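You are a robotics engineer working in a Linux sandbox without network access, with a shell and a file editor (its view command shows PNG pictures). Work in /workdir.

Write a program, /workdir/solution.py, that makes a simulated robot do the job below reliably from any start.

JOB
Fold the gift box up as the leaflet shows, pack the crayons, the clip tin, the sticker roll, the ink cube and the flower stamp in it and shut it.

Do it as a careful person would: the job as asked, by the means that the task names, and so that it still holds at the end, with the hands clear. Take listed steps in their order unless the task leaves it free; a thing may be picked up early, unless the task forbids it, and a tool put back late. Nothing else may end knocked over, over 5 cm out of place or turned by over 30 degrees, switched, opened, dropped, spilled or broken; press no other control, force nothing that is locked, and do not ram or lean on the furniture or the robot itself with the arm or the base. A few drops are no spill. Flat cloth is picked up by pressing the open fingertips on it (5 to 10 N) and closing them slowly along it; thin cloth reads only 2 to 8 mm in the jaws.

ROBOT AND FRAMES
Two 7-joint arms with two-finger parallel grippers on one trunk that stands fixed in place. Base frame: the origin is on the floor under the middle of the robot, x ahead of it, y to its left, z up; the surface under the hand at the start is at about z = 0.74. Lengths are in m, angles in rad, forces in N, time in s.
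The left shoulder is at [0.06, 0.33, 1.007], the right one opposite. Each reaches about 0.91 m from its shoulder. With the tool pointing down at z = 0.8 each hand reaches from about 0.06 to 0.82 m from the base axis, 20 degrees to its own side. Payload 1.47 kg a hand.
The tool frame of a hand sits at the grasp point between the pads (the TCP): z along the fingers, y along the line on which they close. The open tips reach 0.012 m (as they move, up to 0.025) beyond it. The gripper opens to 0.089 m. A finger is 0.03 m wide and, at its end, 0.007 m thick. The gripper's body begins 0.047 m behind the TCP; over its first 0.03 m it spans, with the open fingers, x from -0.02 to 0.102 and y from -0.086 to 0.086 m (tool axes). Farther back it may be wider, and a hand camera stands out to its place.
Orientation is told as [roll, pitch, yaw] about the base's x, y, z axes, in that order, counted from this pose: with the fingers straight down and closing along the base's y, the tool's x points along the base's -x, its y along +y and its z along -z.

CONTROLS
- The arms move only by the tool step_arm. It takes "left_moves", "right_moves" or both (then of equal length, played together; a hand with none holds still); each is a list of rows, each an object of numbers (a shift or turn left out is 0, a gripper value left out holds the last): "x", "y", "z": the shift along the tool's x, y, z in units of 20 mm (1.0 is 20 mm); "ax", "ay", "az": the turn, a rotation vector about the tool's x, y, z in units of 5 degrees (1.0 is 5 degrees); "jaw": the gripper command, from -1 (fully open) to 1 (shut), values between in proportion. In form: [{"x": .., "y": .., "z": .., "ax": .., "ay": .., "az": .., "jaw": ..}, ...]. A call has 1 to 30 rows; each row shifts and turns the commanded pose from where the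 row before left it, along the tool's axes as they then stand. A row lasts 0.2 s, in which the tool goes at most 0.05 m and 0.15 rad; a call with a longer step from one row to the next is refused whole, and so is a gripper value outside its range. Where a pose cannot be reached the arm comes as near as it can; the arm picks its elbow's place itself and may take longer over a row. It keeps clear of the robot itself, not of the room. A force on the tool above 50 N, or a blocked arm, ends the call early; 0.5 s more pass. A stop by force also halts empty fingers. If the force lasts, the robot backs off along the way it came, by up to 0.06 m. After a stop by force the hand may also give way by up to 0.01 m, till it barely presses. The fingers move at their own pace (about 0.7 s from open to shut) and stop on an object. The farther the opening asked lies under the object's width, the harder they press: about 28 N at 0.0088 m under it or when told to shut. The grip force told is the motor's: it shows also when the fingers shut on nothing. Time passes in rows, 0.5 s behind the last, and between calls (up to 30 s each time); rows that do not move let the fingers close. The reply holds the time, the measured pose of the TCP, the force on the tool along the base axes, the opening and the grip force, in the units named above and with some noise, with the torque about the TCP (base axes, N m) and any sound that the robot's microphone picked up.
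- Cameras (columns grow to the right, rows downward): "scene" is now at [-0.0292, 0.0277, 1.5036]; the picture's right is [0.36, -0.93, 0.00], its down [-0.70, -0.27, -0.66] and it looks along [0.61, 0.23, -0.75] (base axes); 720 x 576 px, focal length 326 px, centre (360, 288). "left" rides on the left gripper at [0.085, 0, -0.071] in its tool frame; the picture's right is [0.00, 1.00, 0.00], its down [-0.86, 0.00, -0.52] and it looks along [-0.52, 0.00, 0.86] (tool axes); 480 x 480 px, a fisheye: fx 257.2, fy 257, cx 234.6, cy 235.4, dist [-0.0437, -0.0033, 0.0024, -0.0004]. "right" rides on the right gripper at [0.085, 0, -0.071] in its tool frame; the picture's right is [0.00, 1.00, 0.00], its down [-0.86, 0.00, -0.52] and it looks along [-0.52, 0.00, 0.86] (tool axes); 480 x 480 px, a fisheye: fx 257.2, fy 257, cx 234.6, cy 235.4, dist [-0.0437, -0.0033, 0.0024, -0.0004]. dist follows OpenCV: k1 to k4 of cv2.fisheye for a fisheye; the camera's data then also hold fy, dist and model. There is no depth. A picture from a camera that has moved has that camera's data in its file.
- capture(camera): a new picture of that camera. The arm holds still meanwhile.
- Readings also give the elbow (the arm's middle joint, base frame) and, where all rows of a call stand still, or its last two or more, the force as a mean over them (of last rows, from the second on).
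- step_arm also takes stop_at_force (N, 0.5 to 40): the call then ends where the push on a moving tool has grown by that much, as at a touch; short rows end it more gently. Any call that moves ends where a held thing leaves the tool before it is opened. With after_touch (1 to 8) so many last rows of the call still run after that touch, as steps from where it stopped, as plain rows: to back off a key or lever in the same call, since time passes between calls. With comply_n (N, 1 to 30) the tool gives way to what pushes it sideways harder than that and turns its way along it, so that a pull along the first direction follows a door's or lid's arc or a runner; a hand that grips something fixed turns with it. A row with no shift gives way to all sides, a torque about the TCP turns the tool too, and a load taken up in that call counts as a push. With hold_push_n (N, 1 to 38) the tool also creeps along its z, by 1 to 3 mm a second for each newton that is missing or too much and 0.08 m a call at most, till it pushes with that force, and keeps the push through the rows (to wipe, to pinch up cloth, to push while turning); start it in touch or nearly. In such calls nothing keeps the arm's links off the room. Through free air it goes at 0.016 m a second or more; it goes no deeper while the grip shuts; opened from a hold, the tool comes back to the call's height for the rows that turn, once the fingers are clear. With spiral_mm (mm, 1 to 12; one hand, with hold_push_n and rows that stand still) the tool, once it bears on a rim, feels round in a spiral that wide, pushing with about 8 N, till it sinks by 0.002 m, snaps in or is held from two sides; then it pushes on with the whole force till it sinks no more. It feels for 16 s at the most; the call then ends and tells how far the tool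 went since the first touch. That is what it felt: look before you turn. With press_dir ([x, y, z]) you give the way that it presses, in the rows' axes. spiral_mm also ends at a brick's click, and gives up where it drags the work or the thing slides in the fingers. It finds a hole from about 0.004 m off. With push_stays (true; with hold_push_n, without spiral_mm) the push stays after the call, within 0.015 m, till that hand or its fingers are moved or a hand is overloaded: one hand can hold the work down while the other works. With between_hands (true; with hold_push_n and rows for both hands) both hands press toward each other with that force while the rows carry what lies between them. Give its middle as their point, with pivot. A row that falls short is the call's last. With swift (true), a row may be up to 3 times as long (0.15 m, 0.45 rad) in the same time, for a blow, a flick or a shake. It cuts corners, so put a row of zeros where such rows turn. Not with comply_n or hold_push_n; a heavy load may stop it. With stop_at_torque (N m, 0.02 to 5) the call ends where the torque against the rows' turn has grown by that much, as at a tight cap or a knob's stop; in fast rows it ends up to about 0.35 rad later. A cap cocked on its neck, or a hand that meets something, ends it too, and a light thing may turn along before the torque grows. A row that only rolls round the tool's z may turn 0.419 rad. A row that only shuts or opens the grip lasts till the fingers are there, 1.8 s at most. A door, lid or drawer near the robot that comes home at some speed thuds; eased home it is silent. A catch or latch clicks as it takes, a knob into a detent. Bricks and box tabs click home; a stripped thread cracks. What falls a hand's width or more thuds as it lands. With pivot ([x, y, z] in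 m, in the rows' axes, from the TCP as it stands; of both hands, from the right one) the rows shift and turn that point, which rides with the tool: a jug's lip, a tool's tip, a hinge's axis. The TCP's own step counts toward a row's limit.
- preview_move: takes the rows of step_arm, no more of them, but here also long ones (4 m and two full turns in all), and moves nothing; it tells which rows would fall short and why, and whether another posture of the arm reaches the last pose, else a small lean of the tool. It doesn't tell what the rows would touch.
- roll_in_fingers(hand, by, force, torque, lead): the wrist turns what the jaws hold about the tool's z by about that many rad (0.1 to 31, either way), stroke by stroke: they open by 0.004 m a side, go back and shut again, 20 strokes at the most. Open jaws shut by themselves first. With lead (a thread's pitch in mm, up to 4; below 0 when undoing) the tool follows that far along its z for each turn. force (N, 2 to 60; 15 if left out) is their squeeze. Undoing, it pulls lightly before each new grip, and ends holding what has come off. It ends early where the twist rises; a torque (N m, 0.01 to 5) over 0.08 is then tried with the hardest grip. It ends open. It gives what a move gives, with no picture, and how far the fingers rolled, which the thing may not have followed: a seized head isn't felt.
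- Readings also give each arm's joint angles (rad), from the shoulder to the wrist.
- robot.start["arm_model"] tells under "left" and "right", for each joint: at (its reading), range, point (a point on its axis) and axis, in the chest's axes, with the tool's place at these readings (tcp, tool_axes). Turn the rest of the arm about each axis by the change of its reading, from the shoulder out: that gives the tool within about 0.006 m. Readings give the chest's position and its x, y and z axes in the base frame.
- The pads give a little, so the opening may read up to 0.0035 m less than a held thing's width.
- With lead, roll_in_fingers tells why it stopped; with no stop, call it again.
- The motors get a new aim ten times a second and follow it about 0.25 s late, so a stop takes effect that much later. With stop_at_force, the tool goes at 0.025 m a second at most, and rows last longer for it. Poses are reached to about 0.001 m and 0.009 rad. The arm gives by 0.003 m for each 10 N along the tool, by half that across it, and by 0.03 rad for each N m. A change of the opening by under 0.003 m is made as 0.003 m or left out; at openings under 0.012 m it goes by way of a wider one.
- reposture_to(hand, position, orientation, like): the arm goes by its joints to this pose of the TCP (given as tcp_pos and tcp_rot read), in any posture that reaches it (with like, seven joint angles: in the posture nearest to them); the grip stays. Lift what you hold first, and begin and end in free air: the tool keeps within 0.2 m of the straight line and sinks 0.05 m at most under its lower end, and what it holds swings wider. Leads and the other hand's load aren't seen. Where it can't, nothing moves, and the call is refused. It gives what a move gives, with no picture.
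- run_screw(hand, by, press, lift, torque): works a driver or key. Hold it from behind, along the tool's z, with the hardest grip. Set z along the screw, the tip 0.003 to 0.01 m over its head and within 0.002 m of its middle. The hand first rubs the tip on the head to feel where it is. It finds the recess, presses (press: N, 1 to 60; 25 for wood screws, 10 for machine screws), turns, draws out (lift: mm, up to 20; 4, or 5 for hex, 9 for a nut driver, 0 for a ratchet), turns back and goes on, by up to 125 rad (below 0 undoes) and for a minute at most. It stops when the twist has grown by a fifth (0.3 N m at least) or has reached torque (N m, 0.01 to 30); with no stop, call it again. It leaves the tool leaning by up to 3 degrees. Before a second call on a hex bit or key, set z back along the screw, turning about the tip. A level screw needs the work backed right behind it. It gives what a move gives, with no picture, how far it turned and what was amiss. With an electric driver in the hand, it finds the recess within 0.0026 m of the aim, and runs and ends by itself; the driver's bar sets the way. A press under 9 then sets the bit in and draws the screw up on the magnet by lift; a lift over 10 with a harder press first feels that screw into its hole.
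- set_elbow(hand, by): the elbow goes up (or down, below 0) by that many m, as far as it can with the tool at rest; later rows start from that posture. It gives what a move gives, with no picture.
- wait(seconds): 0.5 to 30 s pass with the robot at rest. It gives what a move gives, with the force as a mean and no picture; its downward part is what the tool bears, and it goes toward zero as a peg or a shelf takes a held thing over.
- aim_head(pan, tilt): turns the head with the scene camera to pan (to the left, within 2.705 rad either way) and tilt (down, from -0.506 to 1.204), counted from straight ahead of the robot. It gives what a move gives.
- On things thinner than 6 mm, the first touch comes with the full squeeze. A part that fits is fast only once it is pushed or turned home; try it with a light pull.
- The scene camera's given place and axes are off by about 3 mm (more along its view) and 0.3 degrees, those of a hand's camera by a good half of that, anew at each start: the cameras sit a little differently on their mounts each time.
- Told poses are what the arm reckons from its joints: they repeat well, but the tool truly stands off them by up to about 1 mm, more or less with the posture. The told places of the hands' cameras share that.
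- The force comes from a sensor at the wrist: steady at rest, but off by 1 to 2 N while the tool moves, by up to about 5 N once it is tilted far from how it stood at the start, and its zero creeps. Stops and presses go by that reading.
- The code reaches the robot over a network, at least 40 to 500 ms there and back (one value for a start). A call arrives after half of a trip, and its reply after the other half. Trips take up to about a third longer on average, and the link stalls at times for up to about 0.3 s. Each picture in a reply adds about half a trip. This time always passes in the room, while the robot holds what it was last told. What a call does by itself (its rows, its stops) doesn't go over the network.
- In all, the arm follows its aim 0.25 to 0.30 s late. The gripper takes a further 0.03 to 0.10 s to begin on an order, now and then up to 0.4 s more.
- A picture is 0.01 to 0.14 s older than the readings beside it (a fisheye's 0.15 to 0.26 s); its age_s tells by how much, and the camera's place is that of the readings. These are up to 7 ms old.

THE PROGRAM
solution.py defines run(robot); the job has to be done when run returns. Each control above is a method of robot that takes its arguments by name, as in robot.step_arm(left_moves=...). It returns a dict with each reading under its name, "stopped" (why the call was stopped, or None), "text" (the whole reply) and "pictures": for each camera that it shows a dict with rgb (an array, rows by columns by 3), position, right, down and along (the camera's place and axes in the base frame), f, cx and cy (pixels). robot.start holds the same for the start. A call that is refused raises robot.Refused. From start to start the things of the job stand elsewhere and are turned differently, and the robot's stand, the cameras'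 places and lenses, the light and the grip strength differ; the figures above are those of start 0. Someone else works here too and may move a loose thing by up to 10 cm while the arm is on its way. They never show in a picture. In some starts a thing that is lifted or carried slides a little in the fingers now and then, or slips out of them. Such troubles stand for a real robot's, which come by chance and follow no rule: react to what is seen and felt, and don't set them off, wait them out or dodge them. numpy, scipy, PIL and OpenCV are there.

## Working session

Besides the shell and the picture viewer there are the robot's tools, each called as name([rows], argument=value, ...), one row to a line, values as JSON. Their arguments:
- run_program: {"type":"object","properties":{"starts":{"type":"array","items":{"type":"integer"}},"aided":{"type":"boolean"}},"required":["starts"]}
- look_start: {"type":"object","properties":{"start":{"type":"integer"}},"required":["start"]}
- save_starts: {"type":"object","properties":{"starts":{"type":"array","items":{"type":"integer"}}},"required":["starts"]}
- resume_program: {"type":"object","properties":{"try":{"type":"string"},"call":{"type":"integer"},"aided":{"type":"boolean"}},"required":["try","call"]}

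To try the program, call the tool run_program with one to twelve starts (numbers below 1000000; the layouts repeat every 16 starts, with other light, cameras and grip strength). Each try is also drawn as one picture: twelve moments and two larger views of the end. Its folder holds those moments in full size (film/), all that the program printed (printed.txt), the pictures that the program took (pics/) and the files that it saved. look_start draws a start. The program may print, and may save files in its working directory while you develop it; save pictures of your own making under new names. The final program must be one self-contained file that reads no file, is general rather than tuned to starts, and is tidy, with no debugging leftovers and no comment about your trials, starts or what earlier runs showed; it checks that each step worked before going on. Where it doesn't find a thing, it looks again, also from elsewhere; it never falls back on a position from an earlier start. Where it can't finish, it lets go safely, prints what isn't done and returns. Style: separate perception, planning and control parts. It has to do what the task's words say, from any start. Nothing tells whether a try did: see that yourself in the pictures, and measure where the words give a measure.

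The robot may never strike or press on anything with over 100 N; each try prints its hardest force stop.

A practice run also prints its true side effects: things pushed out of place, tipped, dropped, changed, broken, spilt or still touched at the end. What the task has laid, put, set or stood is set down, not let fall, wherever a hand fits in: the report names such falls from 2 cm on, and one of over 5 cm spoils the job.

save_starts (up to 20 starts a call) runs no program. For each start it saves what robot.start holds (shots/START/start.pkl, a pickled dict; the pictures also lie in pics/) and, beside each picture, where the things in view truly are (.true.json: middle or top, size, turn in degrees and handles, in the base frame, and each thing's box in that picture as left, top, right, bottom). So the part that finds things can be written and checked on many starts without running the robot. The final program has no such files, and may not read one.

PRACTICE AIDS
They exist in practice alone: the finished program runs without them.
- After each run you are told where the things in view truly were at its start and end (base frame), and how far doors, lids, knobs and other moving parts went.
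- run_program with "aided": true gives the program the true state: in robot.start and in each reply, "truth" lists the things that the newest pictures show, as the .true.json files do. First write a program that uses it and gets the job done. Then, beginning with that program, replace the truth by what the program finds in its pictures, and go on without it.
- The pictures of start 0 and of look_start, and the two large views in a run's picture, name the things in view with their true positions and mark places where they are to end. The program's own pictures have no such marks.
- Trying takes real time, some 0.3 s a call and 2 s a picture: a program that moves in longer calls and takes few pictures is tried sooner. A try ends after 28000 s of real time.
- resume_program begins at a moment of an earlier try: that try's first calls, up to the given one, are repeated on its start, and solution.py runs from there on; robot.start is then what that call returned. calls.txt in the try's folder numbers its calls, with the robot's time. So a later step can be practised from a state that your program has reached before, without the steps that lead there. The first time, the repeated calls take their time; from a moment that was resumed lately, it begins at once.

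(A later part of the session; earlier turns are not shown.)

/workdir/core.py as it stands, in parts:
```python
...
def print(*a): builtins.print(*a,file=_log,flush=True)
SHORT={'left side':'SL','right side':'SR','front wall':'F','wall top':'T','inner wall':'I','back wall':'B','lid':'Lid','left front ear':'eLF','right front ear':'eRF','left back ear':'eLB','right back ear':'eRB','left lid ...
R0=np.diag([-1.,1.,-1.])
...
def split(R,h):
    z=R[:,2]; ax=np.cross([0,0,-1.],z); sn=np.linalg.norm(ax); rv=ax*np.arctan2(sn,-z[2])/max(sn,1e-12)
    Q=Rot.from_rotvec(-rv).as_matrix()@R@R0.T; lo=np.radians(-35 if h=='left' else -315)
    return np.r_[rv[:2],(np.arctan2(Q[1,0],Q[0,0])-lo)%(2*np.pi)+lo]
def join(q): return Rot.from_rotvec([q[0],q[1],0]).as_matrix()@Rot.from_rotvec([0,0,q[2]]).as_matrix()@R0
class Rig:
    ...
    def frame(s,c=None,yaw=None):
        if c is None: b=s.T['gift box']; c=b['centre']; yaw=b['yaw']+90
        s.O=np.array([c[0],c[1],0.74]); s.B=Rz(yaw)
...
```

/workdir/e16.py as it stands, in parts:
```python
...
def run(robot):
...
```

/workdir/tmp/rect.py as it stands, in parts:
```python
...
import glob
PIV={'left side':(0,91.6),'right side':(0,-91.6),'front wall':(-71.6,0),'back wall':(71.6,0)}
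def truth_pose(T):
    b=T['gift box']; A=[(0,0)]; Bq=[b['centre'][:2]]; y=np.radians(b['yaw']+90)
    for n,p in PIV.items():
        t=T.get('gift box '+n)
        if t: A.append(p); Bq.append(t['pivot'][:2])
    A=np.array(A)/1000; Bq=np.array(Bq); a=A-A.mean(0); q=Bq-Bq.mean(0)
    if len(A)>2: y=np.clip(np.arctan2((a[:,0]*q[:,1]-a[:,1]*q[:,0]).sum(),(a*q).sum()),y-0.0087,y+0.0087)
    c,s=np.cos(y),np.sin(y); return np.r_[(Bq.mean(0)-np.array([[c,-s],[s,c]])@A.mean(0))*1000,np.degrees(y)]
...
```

```bash
mkdir -p /workdir/src && cd /workdir/src && cat > p0_geometry.py <<'E'
"""Fold the gift box, pack the five things in it and shut it.

Parts: geometry, perception, planning, control (the hands, then the steps of the job), run.
Lengths are in mm, angles in degrees, forces in N. The table frame is the base frame lifted to
the table top. The box frame lies under the middle of the box's floor, with u toward the lid,
v to the left and z up.
"""
import itertools
import re
from collections import namedtuple

import cv2
import numpy as np
from scipy import ndimage
from scipy.optimize import least_squares
from scipy.spatial.transform import Rotation

# ======================================================================================
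# Geometry
# ======================================================================================

U, V, Z = np.eye(3)
TABLE_TOP = np.array([0.0, 0.0, 740.0])
TOOL_DOWN = np.diag([-1.0, 1.0, -1.0])
SIDE = {"left": 1, "right": -1}
OTHER = {"left": "right", "right": "left"}

CARD = 2.8
SKIN = CARD / 2
HALF_DEPTH, HALF_WIDTH = 71.6, 91.6
WALL, EAR_HINGE = 42.9, 68.3
LID_LENGTH, LID_HALF_WIDTH = 132.5, 87.7
FRONT_HINGE = -U * HALF_DEPTH + Z * SKIN
BACK_HINGE = U * HALF_DEPTH + Z * SKIN


class Failed(Exception):
    """A step did not work."""


def vec(*values):
    return np.array(values, float)


def sind(angle):
    return np.sin(np.radians(angle))


def cosd(angle):
    return np.cos(np.radians(angle))


def wrap(angle, period=360):
    return (angle + period / 2) % period - period / 2


def turn(axis, angle):
    return Rotation.from_rotvec(axis * np.radians(angle)).as_matrix()


def ori(yaw=0.0, roll=0.0, pitch=0.0):
    """Tool axes: turned by yaw, then leaned; roll points the fingers to +v, pitch to -u."""
    return turn(V, pitch) @ turn(U, roll) @ turn(Z, yaw) @ TOOL_DOWN


def polar(hinge, out, angle, along, off=0.0):
    """Point of a panel that lay toward `out` and is raised by `angle`, `off` from its middle."""
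    return (hinge + (out * cosd(angle) + Z * sind(angle)) * along
            + (Z * cosd(angle) - out * sind(angle)) * off)


def placed(points, place):
    """Box-frame points in the table frame, for a box at (x, y, yaw) or an array of such."""
    x, y, yaw = (np.asarray(place, float)[..., i, None] for i in range(3))
    u, v, z = np.asarray(points, float).T
    c, s = cosd(yaw), sind(yaw)
    return np.stack([x + c * u - s * v, y + s * u + c * v, z + 0 * x], -1)


# A panel's corners are those of the flat blank; the edge from the last to the first is its hinge.
Panel = namedtuple("Panel", "parent out corners")


def blank_panels():
    def across(*half):
        return [(u, -v) for u, v in half] + list(half[::-1])

    panels = {
        "floor": Panel(None, U, across((-71.6, 91.6), (71.6, 91.6))),
        "front": Panel("floor", -U, across((-71.6, 91.5), (-114.8, 91.5))),
        "rim": Panel("front", -U, across((-114.8, 88.3), (-121.3, 88.3))),
        "inner": Panel("rim", -U, across((-121.3, 88.3), (-163, 86), (-163, 66), (-166, 64),
                                         (-166, 35), (-163, 33))),
        "back": Panel("floor", U, across((71.6, 91.5), (114.5, 91.5))),
        "lid": Panel("back", U, across((114.5, 87.7), (243, 87.7), (247, 81))),
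        "tuck": Panel("lid", U, across((247, 81), (282, 70))),
    }
    for hand, s in SIDE.items():
        for name, parent, out, corners in (
            (" side", "floor", V * s, [(-68.3, 91.6), (-68.3, 134.5), (68.3, 134.5), (68.3, 91.6)]),
            (" front ear", hand + " side", -U,
             [(-68.3, 94.5), (-124.5, 94.5), (-124.5, 122.5), (-103, 132.5), (-68.3, 132.5)]),
            (" back ear", hand + " side", U,
             [(68.3, 94.5), (118.5, 94.5), (118.5, 122.5), (98, 132.5), (68.3, 132.5)]),
            (" wing", "lid", V * s, [(120, 87.7), (126, 100), (139, 111), (158, 122), (226, 122), (238, 87.7)]),
        ):
            panels[hand + name] = Panel(parent, out, [(u, v * s) for u, v in corners])
    return panels


PANELS = blank_panels()


def rim_points(panel, spacing=5.0):
    """Points along a flat panel's edges, the outward direction at each, and which lie on its hinge."""
    corners = np.c_[panel.corners, np.full(len(panel.corners), SKIN)]
    ends = np.roll(corners, -1, axis=0)
    sense = np.sign(np.cross(corners, ends)[:, 2].sum())
    points, outs, hinge = [], [], []
    for k, (a, b) in enumerate(zip(corners, ends)):
        length = np.linalg.norm(b - a)
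        count = max(1, round(length / spacing))
        points += [a + (b - a) * (i + 0.5) / count for i in range(count)]
        outs += [np.cross(b - a, Z) * sense / length] * count
        hinge += [k == len(corners) - 1] * count
    return np.array(points), np.array(outs), np.array(hinge)


RIMS = {name: rim_points(panel) for name, panel in PANELS.items()}


def panel_frames(folds):
    """(rotation, shift) that takes each panel from the flat blank to the box frame."""
    frames = {"floor": (np.eye(3), np.zeros(3))}
    for name, panel in PANELS.items():
        if panel.parent:
            rotation, shift = frames[panel.parent]
            hinge = vec(*panel.corners[0], SKIN)
            fold = turn(np.cross(panel.out, Z), folds.get(name, 0.0))
            frames[name] = rotation @ fold, rotation @ (hinge - fold @ hinge) + shift
    return frames


# The things in packing order: size, whether round, and the hue range (degrees) of their colour.
Thing = namedtuple("Thing", "length width height round hues")
THINGS = {
    "crayons": Thing(70, 38, 18, False, (42, 66)),
    "clip tin": Thing(46, 46, 18, True, (155, 196)),
    "sticker roll": Thing(40, 40, 19, True, (12, 36)),
    "ink cube": Thing(34, 34, 19, False, (250, 295)),
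    "flower stamp": Thing(32, 32, 20, False, (20, 42)),
}

E
cat > p1_see.py <<'E'

# ======================================================================================
# Perception
# ======================================================================================

class View:
    """A picture and its camera. `mount` corrects the camera's given place (mm) and axes (degrees)."""

    def __init__(self, picture, mount=(0.0,) * 6):
        self.picture = picture
        self.rgb = cv2.GaussianBlur(np.asarray(picture["rgb"], np.float32), (0, 0), 0.7)
        self.pink = (self.rgb[..., 0] + self.rgb[..., 2]) / 2 - self.rgb[..., 1]
        self.focal = vec(picture["f"], picture.get("fy", picture["f"]))
        self.centre = vec(picture["cx"], picture["cy"])
        self.dist = picture["dist"] if picture.get("model") == "fisheye" else None
        self.set_mount(mount)

    def set_mount(self, mount):
        axes = np.array([self.picture[k] for k in ("right", "down", "along")], float).T
        self.position = np.array(self.picture["position"]) * 1000 - TABLE_TOP + axes @ mount[:3]
        self.axes = axes @ Rotation.from_rotvec(np.radians(mount[3:])).as_matrix()

    def _stretch(self, angle):
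        return np.polyval([*self.dist[::-1], 1.0], angle ** 2)

    def project(self, points):
        q = (points - self.position) @ self.axes
        if self.dist is None:
            scale = 1 / np.maximum(q[..., 2], 1e-6)
        else:
            radius = np.maximum(np.hypot(q[..., 0], q[..., 1]), 1e-9)
            angle = np.minimum(np.arctan2(radius, q[..., 2]), 1.5)
            scale = angle * self._stretch(angle) / radius
        return self.centre + self.focal * q[..., :2] * scale[..., None]

    def from_above(self, image, origin, shape, cell, height):
        """`image` laid on the plane at `height`, as a grid with x along rows and y along columns."""
        grid = np.stack([*(np.indices(shape) * cell + np.reshape(origin, (2, 1, 1))), np.full(shape, height)], -1)
        return sample(image, self.project(grid))

    def card_mask(self):
        red, _, blue = np.moveaxis(self.rgb, -1, 0)
        return (self.pink > 8 + 0.08 * red) & (red > blue)


def sample(image, pixels):
    """Image values at pixel positions; 0 outside the image."""
    at = np.moveaxis(pixels, -1, 0)[::-1]
    if image.ndim == 3:
        return np.stack([sample(image[..., k], pixels) for k in range(image.shape[2])], -1)
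    return ndimage.map_coordinates(image.astype(np.float32), at, order=1)


def largest_blob(mask):
    labels, count = ndimage.label(mask)
    return labels == 1 + np.argmax(np.bincount(labels.ravel())[1:]) if count else mask


class Box:
    """What is known of the box: its place (x, y, yaw) and the angle of each fold."""

    def __init__(self, place, folds=()):
        self.place, self.folds = vec(*place), dict(folds)
        self.support = {}

    def with_folds(self, folds):
        return Box(self.place, {**self.folds, **folds})

    def panel_points(self, flat_points):
        """Table-frame places of points that are given per panel on the flat blank."""
        frames = panel_frames(self.folds)
        return placed(np.vstack([p @ frames[n][0].T + frames[n][1] for n, p in flat_points.items()]), self.place)


class Edges:
    """The box's edges that a view should show: its outline, and cut edges as grey lines on pink."""

    def __init__(self, view, box):
        self.view = view
        frames, heading = panel_frames(box.folds), turn(Z, box.place[2])
        cover = np.zeros(view.pink.shape, np.uint8)
        for name, (points, _, _) in RIMS.items():
            outline = view.project(box.panel_points({name: points}))
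            cv2.fillPoly(cover, [np.round(outline * 8).astype(np.int32)], 1, shift=3)
        self.flat, normals, lines, owners = {}, [], [], []
        for name, (points, outs, hinge) in RIMS.items():
            axes = heading @ frames[name][0]
            there = placed(points @ frames[name][0].T + frames[name][1], box.place)
            sight = view.position - there
            sight = sight @ axes / np.linalg.norm(sight, axis=1, keepdims=True)
            pixels = view.project(there)
            normal = (view.project(there + np.cross(Z, outs) @ axes.T) - pixels)[:, ::-1] * [1, -1]
            normal /= np.maximum(np.linalg.norm(normal, axis=1, keepdims=True), 1e-9)
            normal *= np.sign(((view.project(there + outs @ axes.T) - pixels) * normal).sum(1, keepdims=True))
            inside, outside, beyond = (sample(cover, pixels + normal * d) > 0.5 for d in (-4, 3.5, 6))
            line = inside & outside & beyond & ~hinge & (there[:, 2] > 25) & ((sight * outs).sum(1) > 0.5)
            step = inside & ~outside & ~beyond & (np.abs(sight[:, 2]) > 0.2)
            face = np.sign(sight[:, 2:]) * Z * SKIN + outs * hinge[:, None]
            keep = line | step
            self.flat[name] = (points + face * step[:, None])[keep]
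            normals.append(normal[keep])
            lines.append(line[keep])
            owners += [name] * keep.sum()
        self.normals, self.lines, self.owners = np.vstack(normals), np.concatenate(lines), np.array(owners)

    def pixels(self, box):
        return self.view.project(box.panel_points(self.flat))

    def strength(self, box, offsets):
        """How clearly the picture shows each edge point at these offsets along its normal."""
        at = self.pixels(box)[:, None] + self.normals[:, None] * offsets[:, None]
        pink = [sample(self.view.pink, at + self.normals[:, None] * d) for d in (-3, -1.5, 0, 1.5, 3)]
        return np.where(self.lines[:, None], np.minimum(pink[0], pink[4]) - pink[2], pink[1] - pink[3])

    def search(self, box, reach):
        """Find each edge point in the picture within `reach` pixels."""
        offsets = np.arange(-reach, reach + 0.01, 0.25)
        strength = self.strength(box, offsets)
        best = np.argmax(strength * (1 - 0.3 * (offsets / reach) ** 2), axis=1)
        peak = strength[np.arange(len(best)), best]
        weight = np.clip(strength - 0.6 * peak[:, None], 0, None) * (np.abs(offsets - offsets[best, None]) < 2)
        shift = weight @ offsets / np.maximum(weight.sum(1), 1e-6)
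        self.found = self.pixels(box) + self.normals * shift[:, None]
        self.seen = (peak > 9) & (np.abs(offsets[best]) < reach)
        return self

    def misfit(self, box):
        return ((self.pixels(box) - self.found) * self.normals).sum(1)


def fit_box(views, box, free=(), mount=None):
    """Refine the box's place, the `free` folds and, if given, the camera's mount to the pictures.

    The result's `support` tells, for each panel and for "all", what share of its edges was seen.
    """
    def unpack(x):
        if mount is not None:
            for view in views:
                view.set_mount(x[-6:])
        return Box(x[:3], {**box.folds, **dict(zip(free, x[3:]))})

    def residuals(x):
        trial = unpack(x)
        return np.concatenate([e.misfit(trial)[e.seen] for e in edges] + [(x - start) / leeway])

    start = vec(*box.place, *(box.folds.get(n, 0.0) for n in free), *(() if mount is None else mount))
    leeway = vec(30, 30, 10, *[12] * len(free), *(() if mount is None else (1.0,) * 3 + (0.1,) * 3))
    x = start
    for reach in (12, 7, 4, 3):
        edges = [Edges(view, unpack(x)).search(unpack(x), reach) for view in views]
        x = least_squares(residuals, x, loss="soft_l1", f_scale=reach / 6, max_nfev=8).x
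    fitted = unpack(x)
    good = np.concatenate([e.seen & (np.abs(e.misfit(fitted)) < 1.8) for e in edges])
    owners = np.concatenate([e.owners for e in edges])
    fitted.support = {n: good[owners == n].mean() for n in set(owners)}
    fitted.support["all"] = good.mean() if len(good) else 0.0
    if mount is not None:
        mount[:] = x[-6:]
    return fitted


def search_box(view, box, shift, twist):
    """The place, within `shift` and `twist` of the box's, where its outline matches best."""
    mask = largest_blob(cv2.morphologyEx(view.card_mask().astype(np.uint8), cv2.MORPH_CLOSE, np.ones((5, 5))))
    gap = np.minimum(np.maximum(ndimage.distance_transform_edt(mask), ndimage.distance_transform_edt(~mask)), 10)
    edges = Edges(view, box)
    outline = Box((0, 0, 0), box.folds).panel_points(edges.flat)[~edges.lines][::4]
    steps = np.arange(-shift, shift + 1, 8.0)
    best = (-np.inf, box.place)
    for yaw in np.arange(-twist, twist + 1, 4.0):
        places = box.place + np.array(list(itertools.product(steps, steps, [yaw])))
        score = sample(10 - gap, view.project(placed(outline, places))).sum(1)
        best = max(best, (score.max(), places[score.argmax()]), key=lambda b: b[0])
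    return Box(best[1], box.folds)


def search_fold(view, box, name, angles):
    """Of the given angles for one fold, the one whose edges the picture shows best."""
    def score(angle):
        trial = box.with_folds({name: angle})
        strength = Edges(view, trial).strength(trial, vec(-1.5, 0, 1.5)).max(1)
        return (np.clip(strength, 0, 16) - 7).sum()

    return float(max(angles, key=score))
E
cd .. && cat > tmp/tv.py <<'E'
import sys,glob,pickle,time,builtins
exec(open('/workdir/src/p0_geometry.py').read()+open('/workdir/src/p1_see.py').read())
sys.path.insert(0,'/workdir/tmp')
PIV={'left side':(0,91.6),'right side':(0,-91.6),'front wall':(-71.6,0),'back wall':(71.6,0)}
NAMES={'front wall':'front','wall top':'rim','inner wall':'inner','back wall':'back','lid flap':'tuck','left lid wing':'left wing','right lid wing':'right wing'}
np.set_printoptions(precision=1,suppress=True,linewidth=200)
def truth_pose(T):
    b=T['gift box']; A=[(0,0)]; Bq=[b['centre'][:2]]; y=np.radians(b['yaw']+90)
    for n,p in PIV.items():
        t=T.get('gift box '+n)
        if t: A.append(p); Bq.append(t['pivot'][:2])
    A=np.array(A)/1000; Bq=np.array(Bq); a=A-A.mean(0); q=Bq-Bq.mean(0)
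    if len(A)>2: y=np.clip(np.arctan2((a[:,0]*q[:,1]-a[:,1]*q[:,0]).sum(),(a*q).sum()),y-0.0087,y+0.0087)
    c,s=np.cos(y),np.sin(y); return np.r_[(Bq.mean(0)-np.array([[c,-s],[s,c]])@A.mean(0))*1000,np.degrees(y)]
def truth_folds(T): return {NAMES.get(n[9:],n[9:]):t['now'] for n,t in T.items() if 'now' in t}
def draw(view,box,tag=''):
    im=cv2.resize(np.ascontiguousarray(view.picture['rgb'][...,::-1]),None,fx=2,fy=2,interpolation=cv2.INTER_CUBIC)
    e=Edges(view,box).search(box,3); ok=e.seen&(np.abs(e.misfit(box))<1.8)
    for p,l,o in zip(e.pixels(box),e.lines,ok): cv2.circle(im,tuple(np.round((p*2+0.5)*8).astype(int)),12,((255,255,0) if l else (0,255,0)) if o else (0,0,255),-1,shift=3)
    cv2.putText(im,tag,(4,24),0,0.9,(0,255,255),2); return im
E
cat > tmp/t1.py <<'E'
exec(open('/workdir/tmp/tv.py').read())
rng=np.random.default_rng(0); ims=[]
for f in sorted(glob.glob('/workdir/runs/04[78]*/shots.pkl')):
    S=pickle.load(open(f,'rb')); flat=[s for s in S if s[0] in('flat0','flat1','flat2')]
    if len(flat)<3: continue
    tp=np.mean([truth_pose(s[2]) for s in flat],0); t=time.time()
    print(f[14:26],'single',*[fit_box([View(s[1])],Box(tp+[5,-4,1])).place-tp for s in flat],end=' ')
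    mount=np.zeros(6); b=fit_box([View(s[1]) for s in flat],Box(tp+[5,-4,1]),mount=mount)
    print('joint',b.place-tp,'mount',mount[:3],mount[3:]*10,'sup %.2f'%b.support['all'],'%.1fs'%(time.time()-t))
    known={}
    for s in S:
        if 'gift box' not in s[2]: continue
        known.update(truth_folds(s[2]))
        if s[0] not in('creased','left ears','ears','front','flaps'): continue
        tp=truth_pose(s[2]); free={'creased':['left side','right side'],'left ears':['left front ear','left back ear','right side','right front ear','right back ear'],'ears':['right side','right front ear','right back ear','left front ear','left back ear'],'front':['front'],'flaps':['back','lid','tuck','left wing','right wing']}[s[0]]
        base={k:v for k,v in known.items()}
        if s[0]=='left ears': base.update({'right front ear':-29,'right back ear':-29})
        if s[0]=='flaps': base.update({'tuck':52,'left wing':92})
        if s[0] in('front','flaps'): base.update({'left front ear':90,'right front ear':90,'left side':89})
        v=View(s[1],mount); b=fit_box([v],Box(tp+rng.normal(0,1,3)*[4,4,1.5],{k:a+(rng.normal(0,4) if k in free else 0) for k,a in base.items()}),free)
        print('    ',s[0],b.place-tp,'sup %.2f'%b.support['all'],*['%s %.0f/%.0f(%.1f)'%(''.join(w[0] for w in k.split()),b.folds[k],base[k],b.support.get(k,-1)) for k in free])
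        if '048_start15' in f: ims.append(draw(v,b,s[0])[40:780,200:840])
ims.append(ims[0]*0); cv2.imwrite('/workdir/tmp/a.png',np.vstack([np.hstack(ims[:3]),np.hstack(ims[3:6])]))
E
python3 tmp/t1.py
```

```text
047_start1/s single [-0.  -0.9  0.1] [0.9 0.2 0.2] [2.2 0.3 0. ] joint [ 0.5 -1.1 -0.1] mount [ 1.3  2.2 -4. ] [-0.8 -1.8  1.4] sup 0.98 0.7s
     creased [ 0.6 -0.5 -0.4] sup 0.99 ls -1/0(1.0) rs 10/9(1.0)
047_start11/ single [-1.7  1.3  0.1] [1.1 2.1 0.2] [2.1 0.5 0.1] joint [ 0.6  0.9 -0. ] mount [0.  0.  2.6] [-1.3 -1.3  1. ] sup 0.98 0.6s
     creased [ 0.4  0.3 -0.1] sup 0.99 ls 47/46(1.0) rs 25/24(1.0)
047_start7/s single [ 0.5 -1.8 -0.3] [ 0.5 -0.1 -0.3] [-0.8  1.8 -0.2] joint [ 1.2  0.3 -0.4] mount [ 3.  -0.7  2.3] [ 0.3 -2.3  0. ] sup 0.99 0.6s
     creased [1.6 1.1 0.1] sup 0.97 ls 45/46(1.0) rs 24/25(1.0)
047_start9/s single [ 0.7  0.8 -0. ] [-3.   1.1  0.1] [-0.2  2.7 -0.1] joint [-0.6  1.3  0.1] mount [-0.4  0.1 -4.2] [-1.2  2.4 -0.1] sup 0.98 0.6s
     creased [-0.3 -0.2  0.2] sup 0.99 ls 44/46(1.0) rs 21/21(1.0)
048_start1/s single [ 0.3 -0.9  0.1] [0.4 1.9 0.1] [ 1.2  1.5 -0.2] joint [ 0.4 -0.2  0.3] mount [ 0.6  2.3 -3.2] [ 0.1  1.1 -3. ] sup 0.98 0.7s
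     creased [0.8 0.2 0.2] sup 0.96 ls 46/46(1.0) rs 30/30(1.0)
     left ears [ 1.3 -0.1  0.4] sup 0.87 lfe 82/82(0.4) lbe 89/87(0.8) rs 81/82(0.5) rfe -30/-29(-1.0) rbe -32/-29(0.9)
     ears [ 1.3 -0.1  0.5] sup 0.81 rs 89/82(0.0) rfe 82/82(0.8) rbe 85/86(0.8) lfe 82/82(0.4) lbe 90/87(0.8)
     front [0.4 0.4 0.3] sup 0.72 f 49/0(0.9)
048_start15/ single [-2.8 -3.4  0.2] [-2.1  0.5  0.2] [1.  0.4 0.1] joint [-0.8 -1.7  0.1] mount [ 1.6  0.9 -0.6] [-2.   0.1  0.6] sup 0.98 0.6s
     creased [-0.4 -1.5  0.1] sup 1.00 ls 26/26(1.0) rs 21/21(1.0)
     left ears [-0.7 -1.1  0. ] sup 0.78 lfe 87/85(0.5) lbe 93/88(0.2) rs 162/81(0.2) rfe -33/-29(0.6) rbe 321/-29(0.9)
     ears [-1.  -1.6 -0. ] sup 0.76 rs 93/81(0.0) rfe 82/81(0.8) rbe 83/87(0.8) lfe 87/85(0.5) lbe 94/88(0.2)
     front [-0.  -0.9 -0.3] sup 0.71 f 86/89(-1.0)
     flaps [1.7 7.1 0.4] sup 0.39 b 22/40(0.5) l 31/0(0.4) t 49/52(0.4) lw 105/92(0.4) rw 79/93(-1.0)
048_start2/s single [-2.2  0.  -0.1] [ 1.1  3.9 -0. ] [ 3.3  2.3 -0.3] joint [ 1.2  1.1 -0.2] mount [1.4 1.7 2.2] [-1.2 -1.6  0.1] sup 0.98 0.6s
048_start7/s single [ 0.7 -0.6 -0.2] [ 0.8 -0.1 -0.2] [-0.3  1.6 -0.2] joint [ 1.2  0.8 -0.4] mount [ 2.7 -0.9  2.2] [ 0.3 -3.1  1.3] sup 0.98 0.6s
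     creased [-0.5  1.4  0. ] sup 0.97 ls 45/46(1.0) rs 28/28(1.0)
     left ears [ 0.8  1.  -0.3] sup 0.86 lfe 88/86(1.0) lbe 93/90(0.4) rs 80/82(0.0) rfe -27/-29(-1.0) rbe -29/-29(0.8)
     ears [ 1.9  1.2 -0.4] sup 0.81 rs 88/82(0.0) rfe 82/82(0.8) rbe 85/86(0.8) lfe 87/86(1.0) lbe 91/90(0.6)
     front [ 0.5  2.3 -0.4] sup 0.53 f -0/0(0.0)
048_start9/s single [ 0.5 -0.2 -0. ] [-2.4  0.4  0. ] [-1.2  3.  -0.1] joint [-0.7  0.9 -0.2] mount [ 1.2 -0.1 -4.2] [-1.3  0.4  2. ] sup 0.98 0.7s
     creased [-0.7  0.9 -0.2] sup 1.00 ls 44/46(1.0) rs 22/22(1.0)
     left ears [-0.8  1.  -0.1] sup 0.86 lfe 84/82(0.1) lbe 89/87(0.5) rs 81/81(0.0) rfe -26/-29(-1.0) rbe -29/-29(0.8)
```

View /workdir/tmp/a.png

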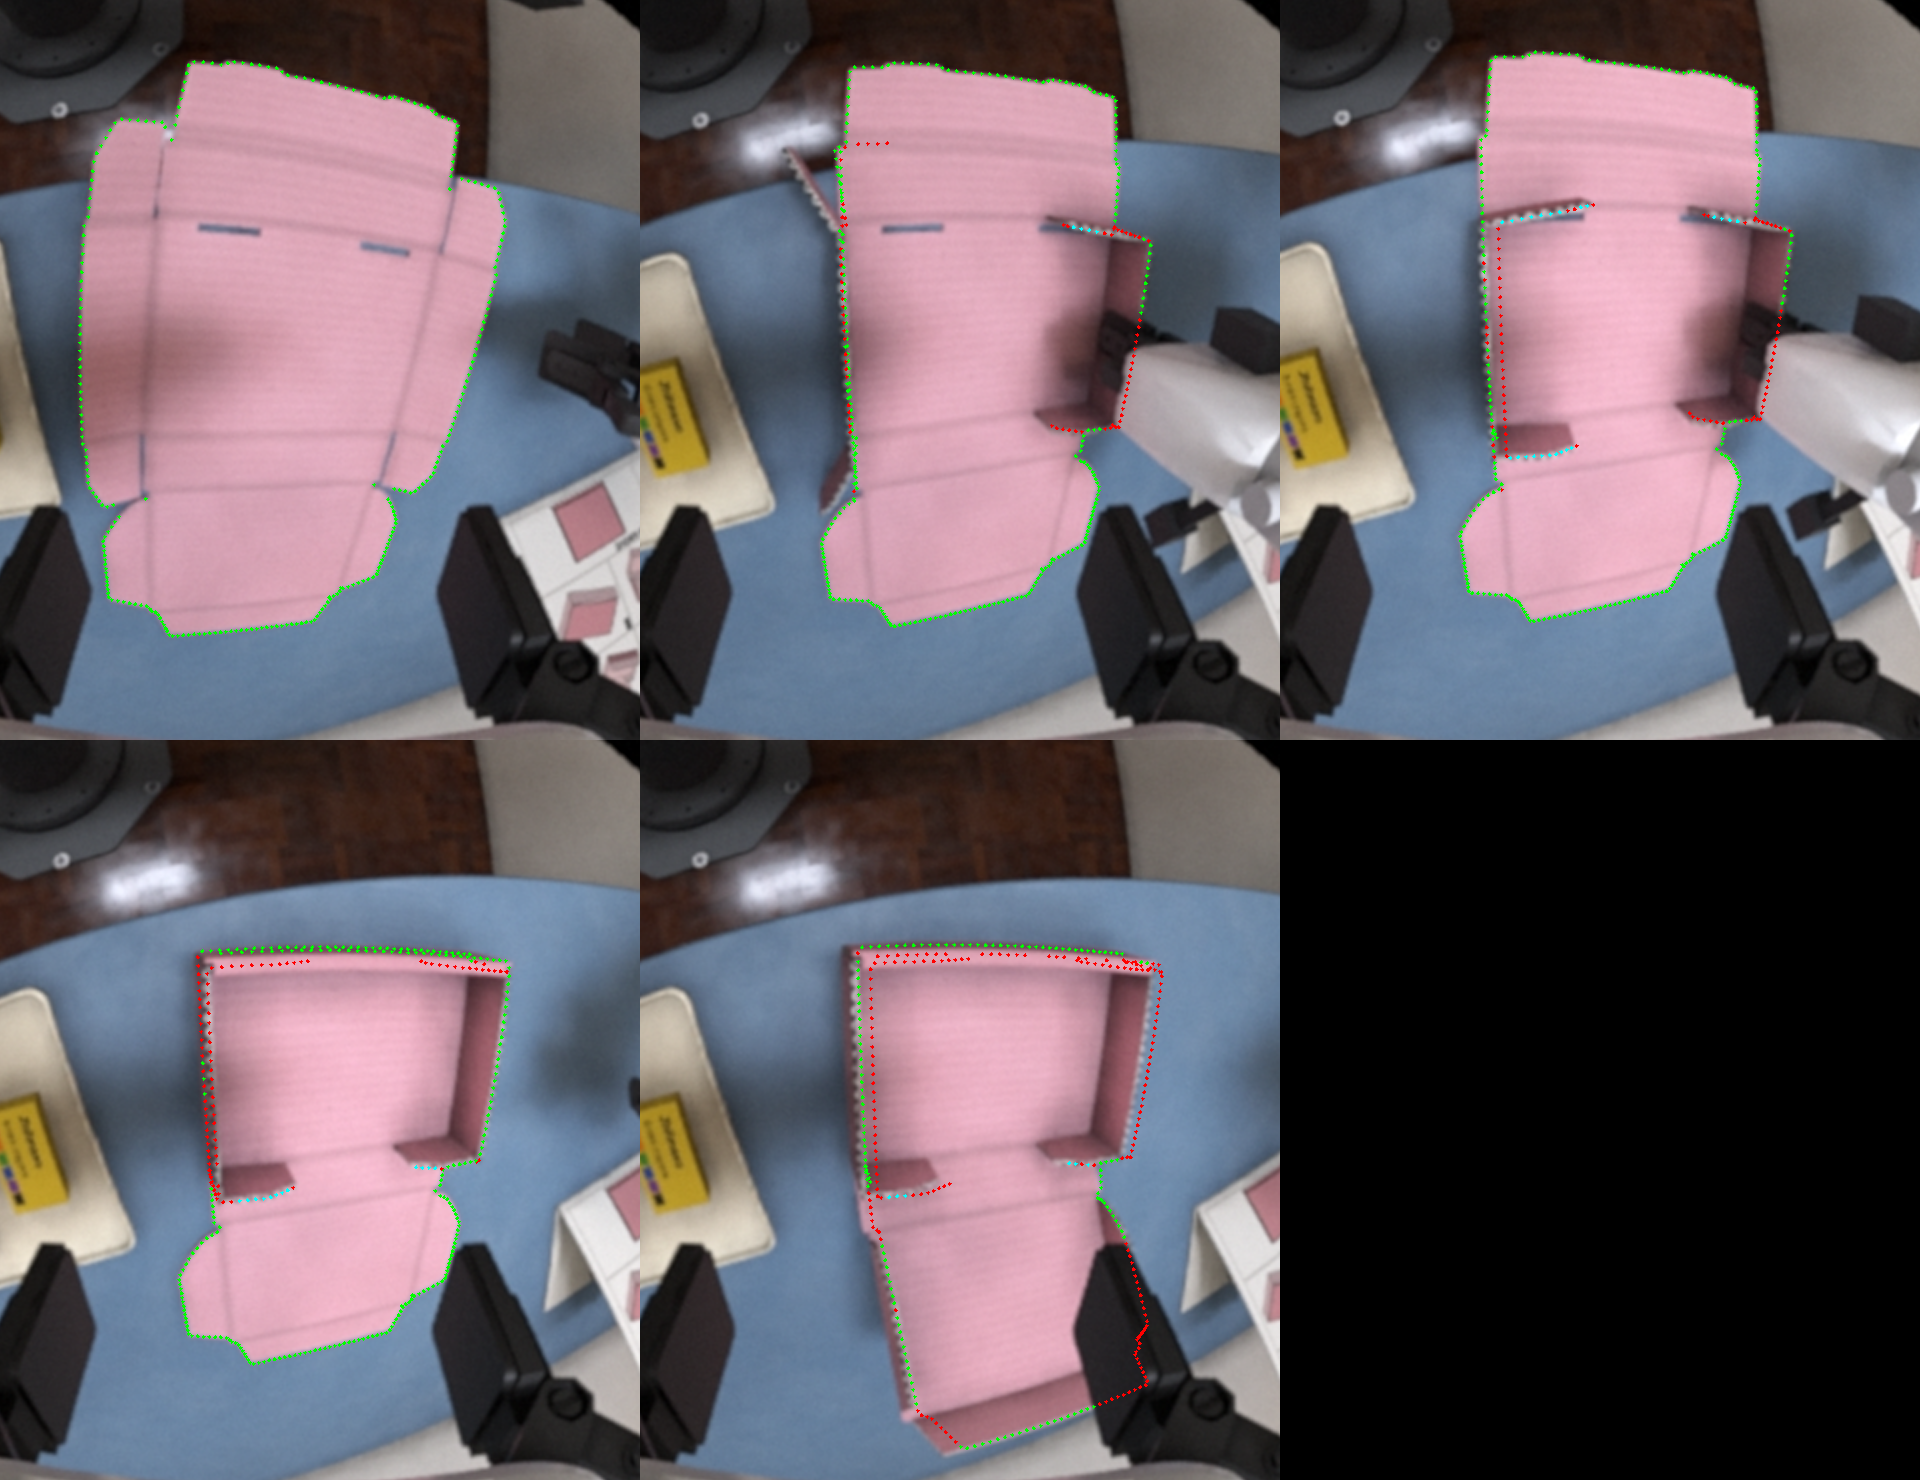

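```bash
cd /workdir && cat > tmp/t2.py <<'E'
exec(open('/workdir/tmp/tv.py').read())
import json,collections
D=collections.defaultdict(list); tiles=[]
def hsv(c): return cv2.cvtColor(np.float32(c).reshape(1,1,3)/255,cv2.COLOR_RGB2HSV)[0,0]*[1,100,100]
for s in range(36):
    st=pickle.load(open(f'shots/{s}/start.pkl','rb'))
    T={t['name']:t for k in('scene','right') for t in json.load(open(f'shots/{s}/pics/000_{k}.true.json'))['things']}
    v=View(st['pictures']['right'])
    if 'cream goods tray' not in T: continue
    c=np.array(T['cream goods tray']['centre'])*1000
    im=v.from_above(v.rgb,c[:2]-150,(200,200),1.5,15); tiles.append(np.ascontiguousarray(im[::-1,::-1,::-1]).astype(np.uint8))
    for n in list(THINGS)+['cream goods tray','gift box']:
        if n not in T: continue
        c=np.array(T[n]['centre'])*1000; z=T[n]['foot_top_z'][1]*1000-740; r={'sticker roll':15,'cream goods tray':80,'gift box':50}.get(n,13)
        a=np.linspace(0,360,40); P=np.c_[c[0]+r*cosd(a),c[1]+r*sind(a),0*a+z]; col=np.median(sample(v.rgb,v.project(P)),0)
        if col.max()>70: D[n].append(np.r_[hsv(col),s])
for n,a in D.items():
    a=np.array(a); print(n,len(a),*[np.percentile(a[:,k],[0,10,50,90,100]) for k in range(3)])
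while len(tiles)%9: tiles.append(tiles[0]*0)
cv2.imwrite('tmp/a.png',np.vstack([np.hstack(tiles[i:i+9]) for i in range(0,len(tiles),9)]))
E
python3 tmp/t2.py
```

```text
crayons 21 [44.  47.  52.4 56.1 57.1] [32.5 36.9 63.3 71.3 77.3] [70.1 76.6 88.8 98.3 98.6]
clip tin 21 [167.4 172.  176.8 182.  183.7] [43.  50.6 58.4 61.9 64.9] [42.8 55.4 62.9 70.7 74.5]
sticker roll 21 [24.2 25.4 28.3 30.5 34.5] [52.3 55.8 66.5 70.9 72.8] [75.8 80.9 91.6 99.1 99.6]
ink cube 21 [270.7 270.8 280.3 294.7 297.2] [25.4 32.6 44.3 51.3 52.5] [57.1 59.6 70.  78.4 87.6]
flower stamp 21 [29.8 30.2 32.9 33.9 35.1] [26.4 34.  39.6 44.5 45.3] [67.5 70.7 84.9 98.3 98.9]
cream goods tray 21 [30.7 33.2 40.1 44.9 51. ] [ 9.8 13.7 18.2 26.1 29.1] [68.6 74.8 87.6 98.9 99.8]
gift box 21 [  0.1   1.7 351.2 359.4 359.9] [24.6 24.9 28.8 32.4 33.4] [36.  66.  78.2 99.2 99.8]
```

View /workdir/tmp/a.png

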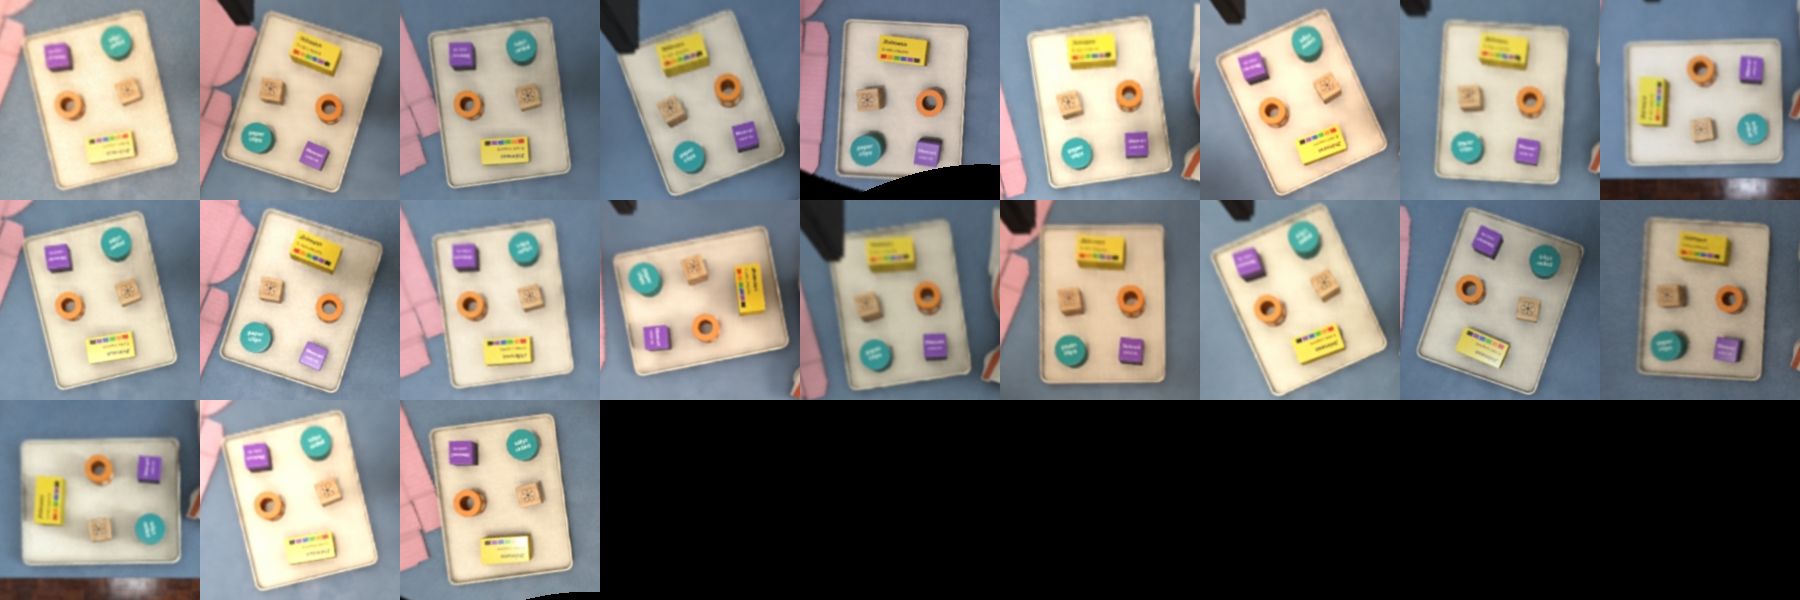

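```bash
cd /workdir && cat > tmp/t2.py <<'E'
exec(open('/workdir/tmp/tv.py').read())
import json,collections
np.set_printoptions(precision=2)
D=collections.defaultdict(list); data=[]
for s in range(36):
    st=pickle.load(open(f'shots/{s}/start.pkl','rb'))
    T={t['name']:t for k in('scene','right') for t in json.load(open(f'shots/{s}/pics/000_{k}.true.json'))['things']}
    data+=[(st['pictures']['right'],T),(st['pictures']['scene'],T)]
for f in glob.glob('runs/04[78]*/shots.pkl'):
    data+=[(s[1],s[2]) for s in pickle.load(open(f,'rb'))]
pickle.dump(data,open('tmp/data.pkl','wb'))
for pic,T in data:
    v=View(pic); L=np.log(v.rgb+8); ch=np.stack([L[...,0]-L[...,1],L[...,2]-L[...,1]],-1)
    blue=(ch[...,1]-ch[...,0]>0.2)&(v.rgb[...,2]>60)&(ch[...,0]<-0.05)&(ch[...,1]>0.03); ref=np.median(ch[blue],0); D['ref'+str(v.dist is None)].append(ref)
    pk=v.card_mask()&(ch[...,1]>-0.1)
    if pk.sum()>2000: D['cardmask-ref'].append(np.median(ch[pk],0)-ref)
    D['blue spread'].append(ch[blue].std(0))
    for n in list(THINGS)+['cream goods tray','gift box']:
        if n not in T: continue
        c=np.array(T[n]['centre'])*1000; z=T[n]['foot_top_z'][1]*1000-740; r={'sticker roll':15,'cream goods tray':80,'gift box':50}.get(n,13)
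        a=np.linspace(0,360,40); P=np.c_[c[0]+r*cosd(a),c[1]+r*sind(a),0*a+z]; px=v.project(P)
        if np.median(sample(v.rgb,px),0).max()>70 and v.dist is not None: D[n].append(np.median(sample(ch,px),0)-ref); D[n+' raw'].append(np.median(sample(ch,px),0))
for n,a in D.items():
    a=np.array(a); print('%22s'%n,len(a),*[np.percentile(a[:,k],[2,15,50,85,98]) for k in range(2)])
E
python3 tmp/t2.py
```

```text
              refFalse 100 [-0.19 -0.18 -0.14 -0.11 -0.1 ] [0.09 0.1  0.11 0.18 0.19]
          cardmask-ref 144 [0.41 0.45 0.47 0.48 0.5 ] [-0.12 -0.1  -0.1  -0.09 -0.08]
           blue spread 145 [0.01 0.01 0.01 0.02 0.03] [0.01 0.01 0.01 0.02 0.02]
               crayons 91 [0.13 0.23 0.29 0.35 0.37] [-1.34 -1.27 -1.15 -0.92 -0.41]
           crayons raw 91 [0.02 0.08 0.16 0.19 0.25] [-1.17 -1.14 -1.01 -0.81 -0.27]
              clip tin 92 [-0.8  -0.7  -0.6  -0.49  0.23] [-0.23 -0.2  -0.17 -0.16 -0.14]
          clip tin raw 92 [-0.93 -0.85 -0.75 -0.6   0.12] [-0.1  -0.08 -0.05 -0.01  0.03]
          sticker roll 94 [0.21 0.48 0.61 0.68 0.72] [-0.94 -0.87 -0.78 -0.62 -0.14]
      sticker roll raw 94 [0.08 0.34 0.48 0.55 0.59] [-0.83 -0.75 -0.62 -0.5  -0.02]
              ink cube 89 [0.19 0.41 0.56 0.61 0.64] [-0.15  0.26  0.4   0.49  0.55]
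          ink cube raw 89 [0.01 0.25 0.41 0.49 0.53] [-0.01  0.4   0.53  0.62  0.67]
          flower stamp 95 [0.19 0.32 0.35 0.4  0.43] [-0.51 -0.49 -0.43 -0.38 -0.14]
      flower stamp raw 95 [0.06 0.16 0.22 0.26 0.27] [-0.38 -0.36 -0.32 -0.24  0.03]
      cream goods tray 27 [0.13 0.19 0.22 0.23 0.24] [-0.3  -0.27 -0.25 -0.24 -0.22]
  cream goods tray raw 27 [0.02 0.03 0.06 0.08 0.12] [-0.17 -0.15 -0.11 -0.08 -0.05]
              gift box 98 [0.37 0.44 0.46 0.48 0.5 ] [-0.18 -0.11 -0.1  -0.09 -0.08]
          gift box raw 98 [0.2  0.27 0.32 0.36 0.39] [-0.02  0.    0.02  0.08  0.1 ]
               refTrue 45 [-0.21 -0.18 -0.15 -0.12 -0.11] [0.09 0.1  0.14 0.16 0.19]
```

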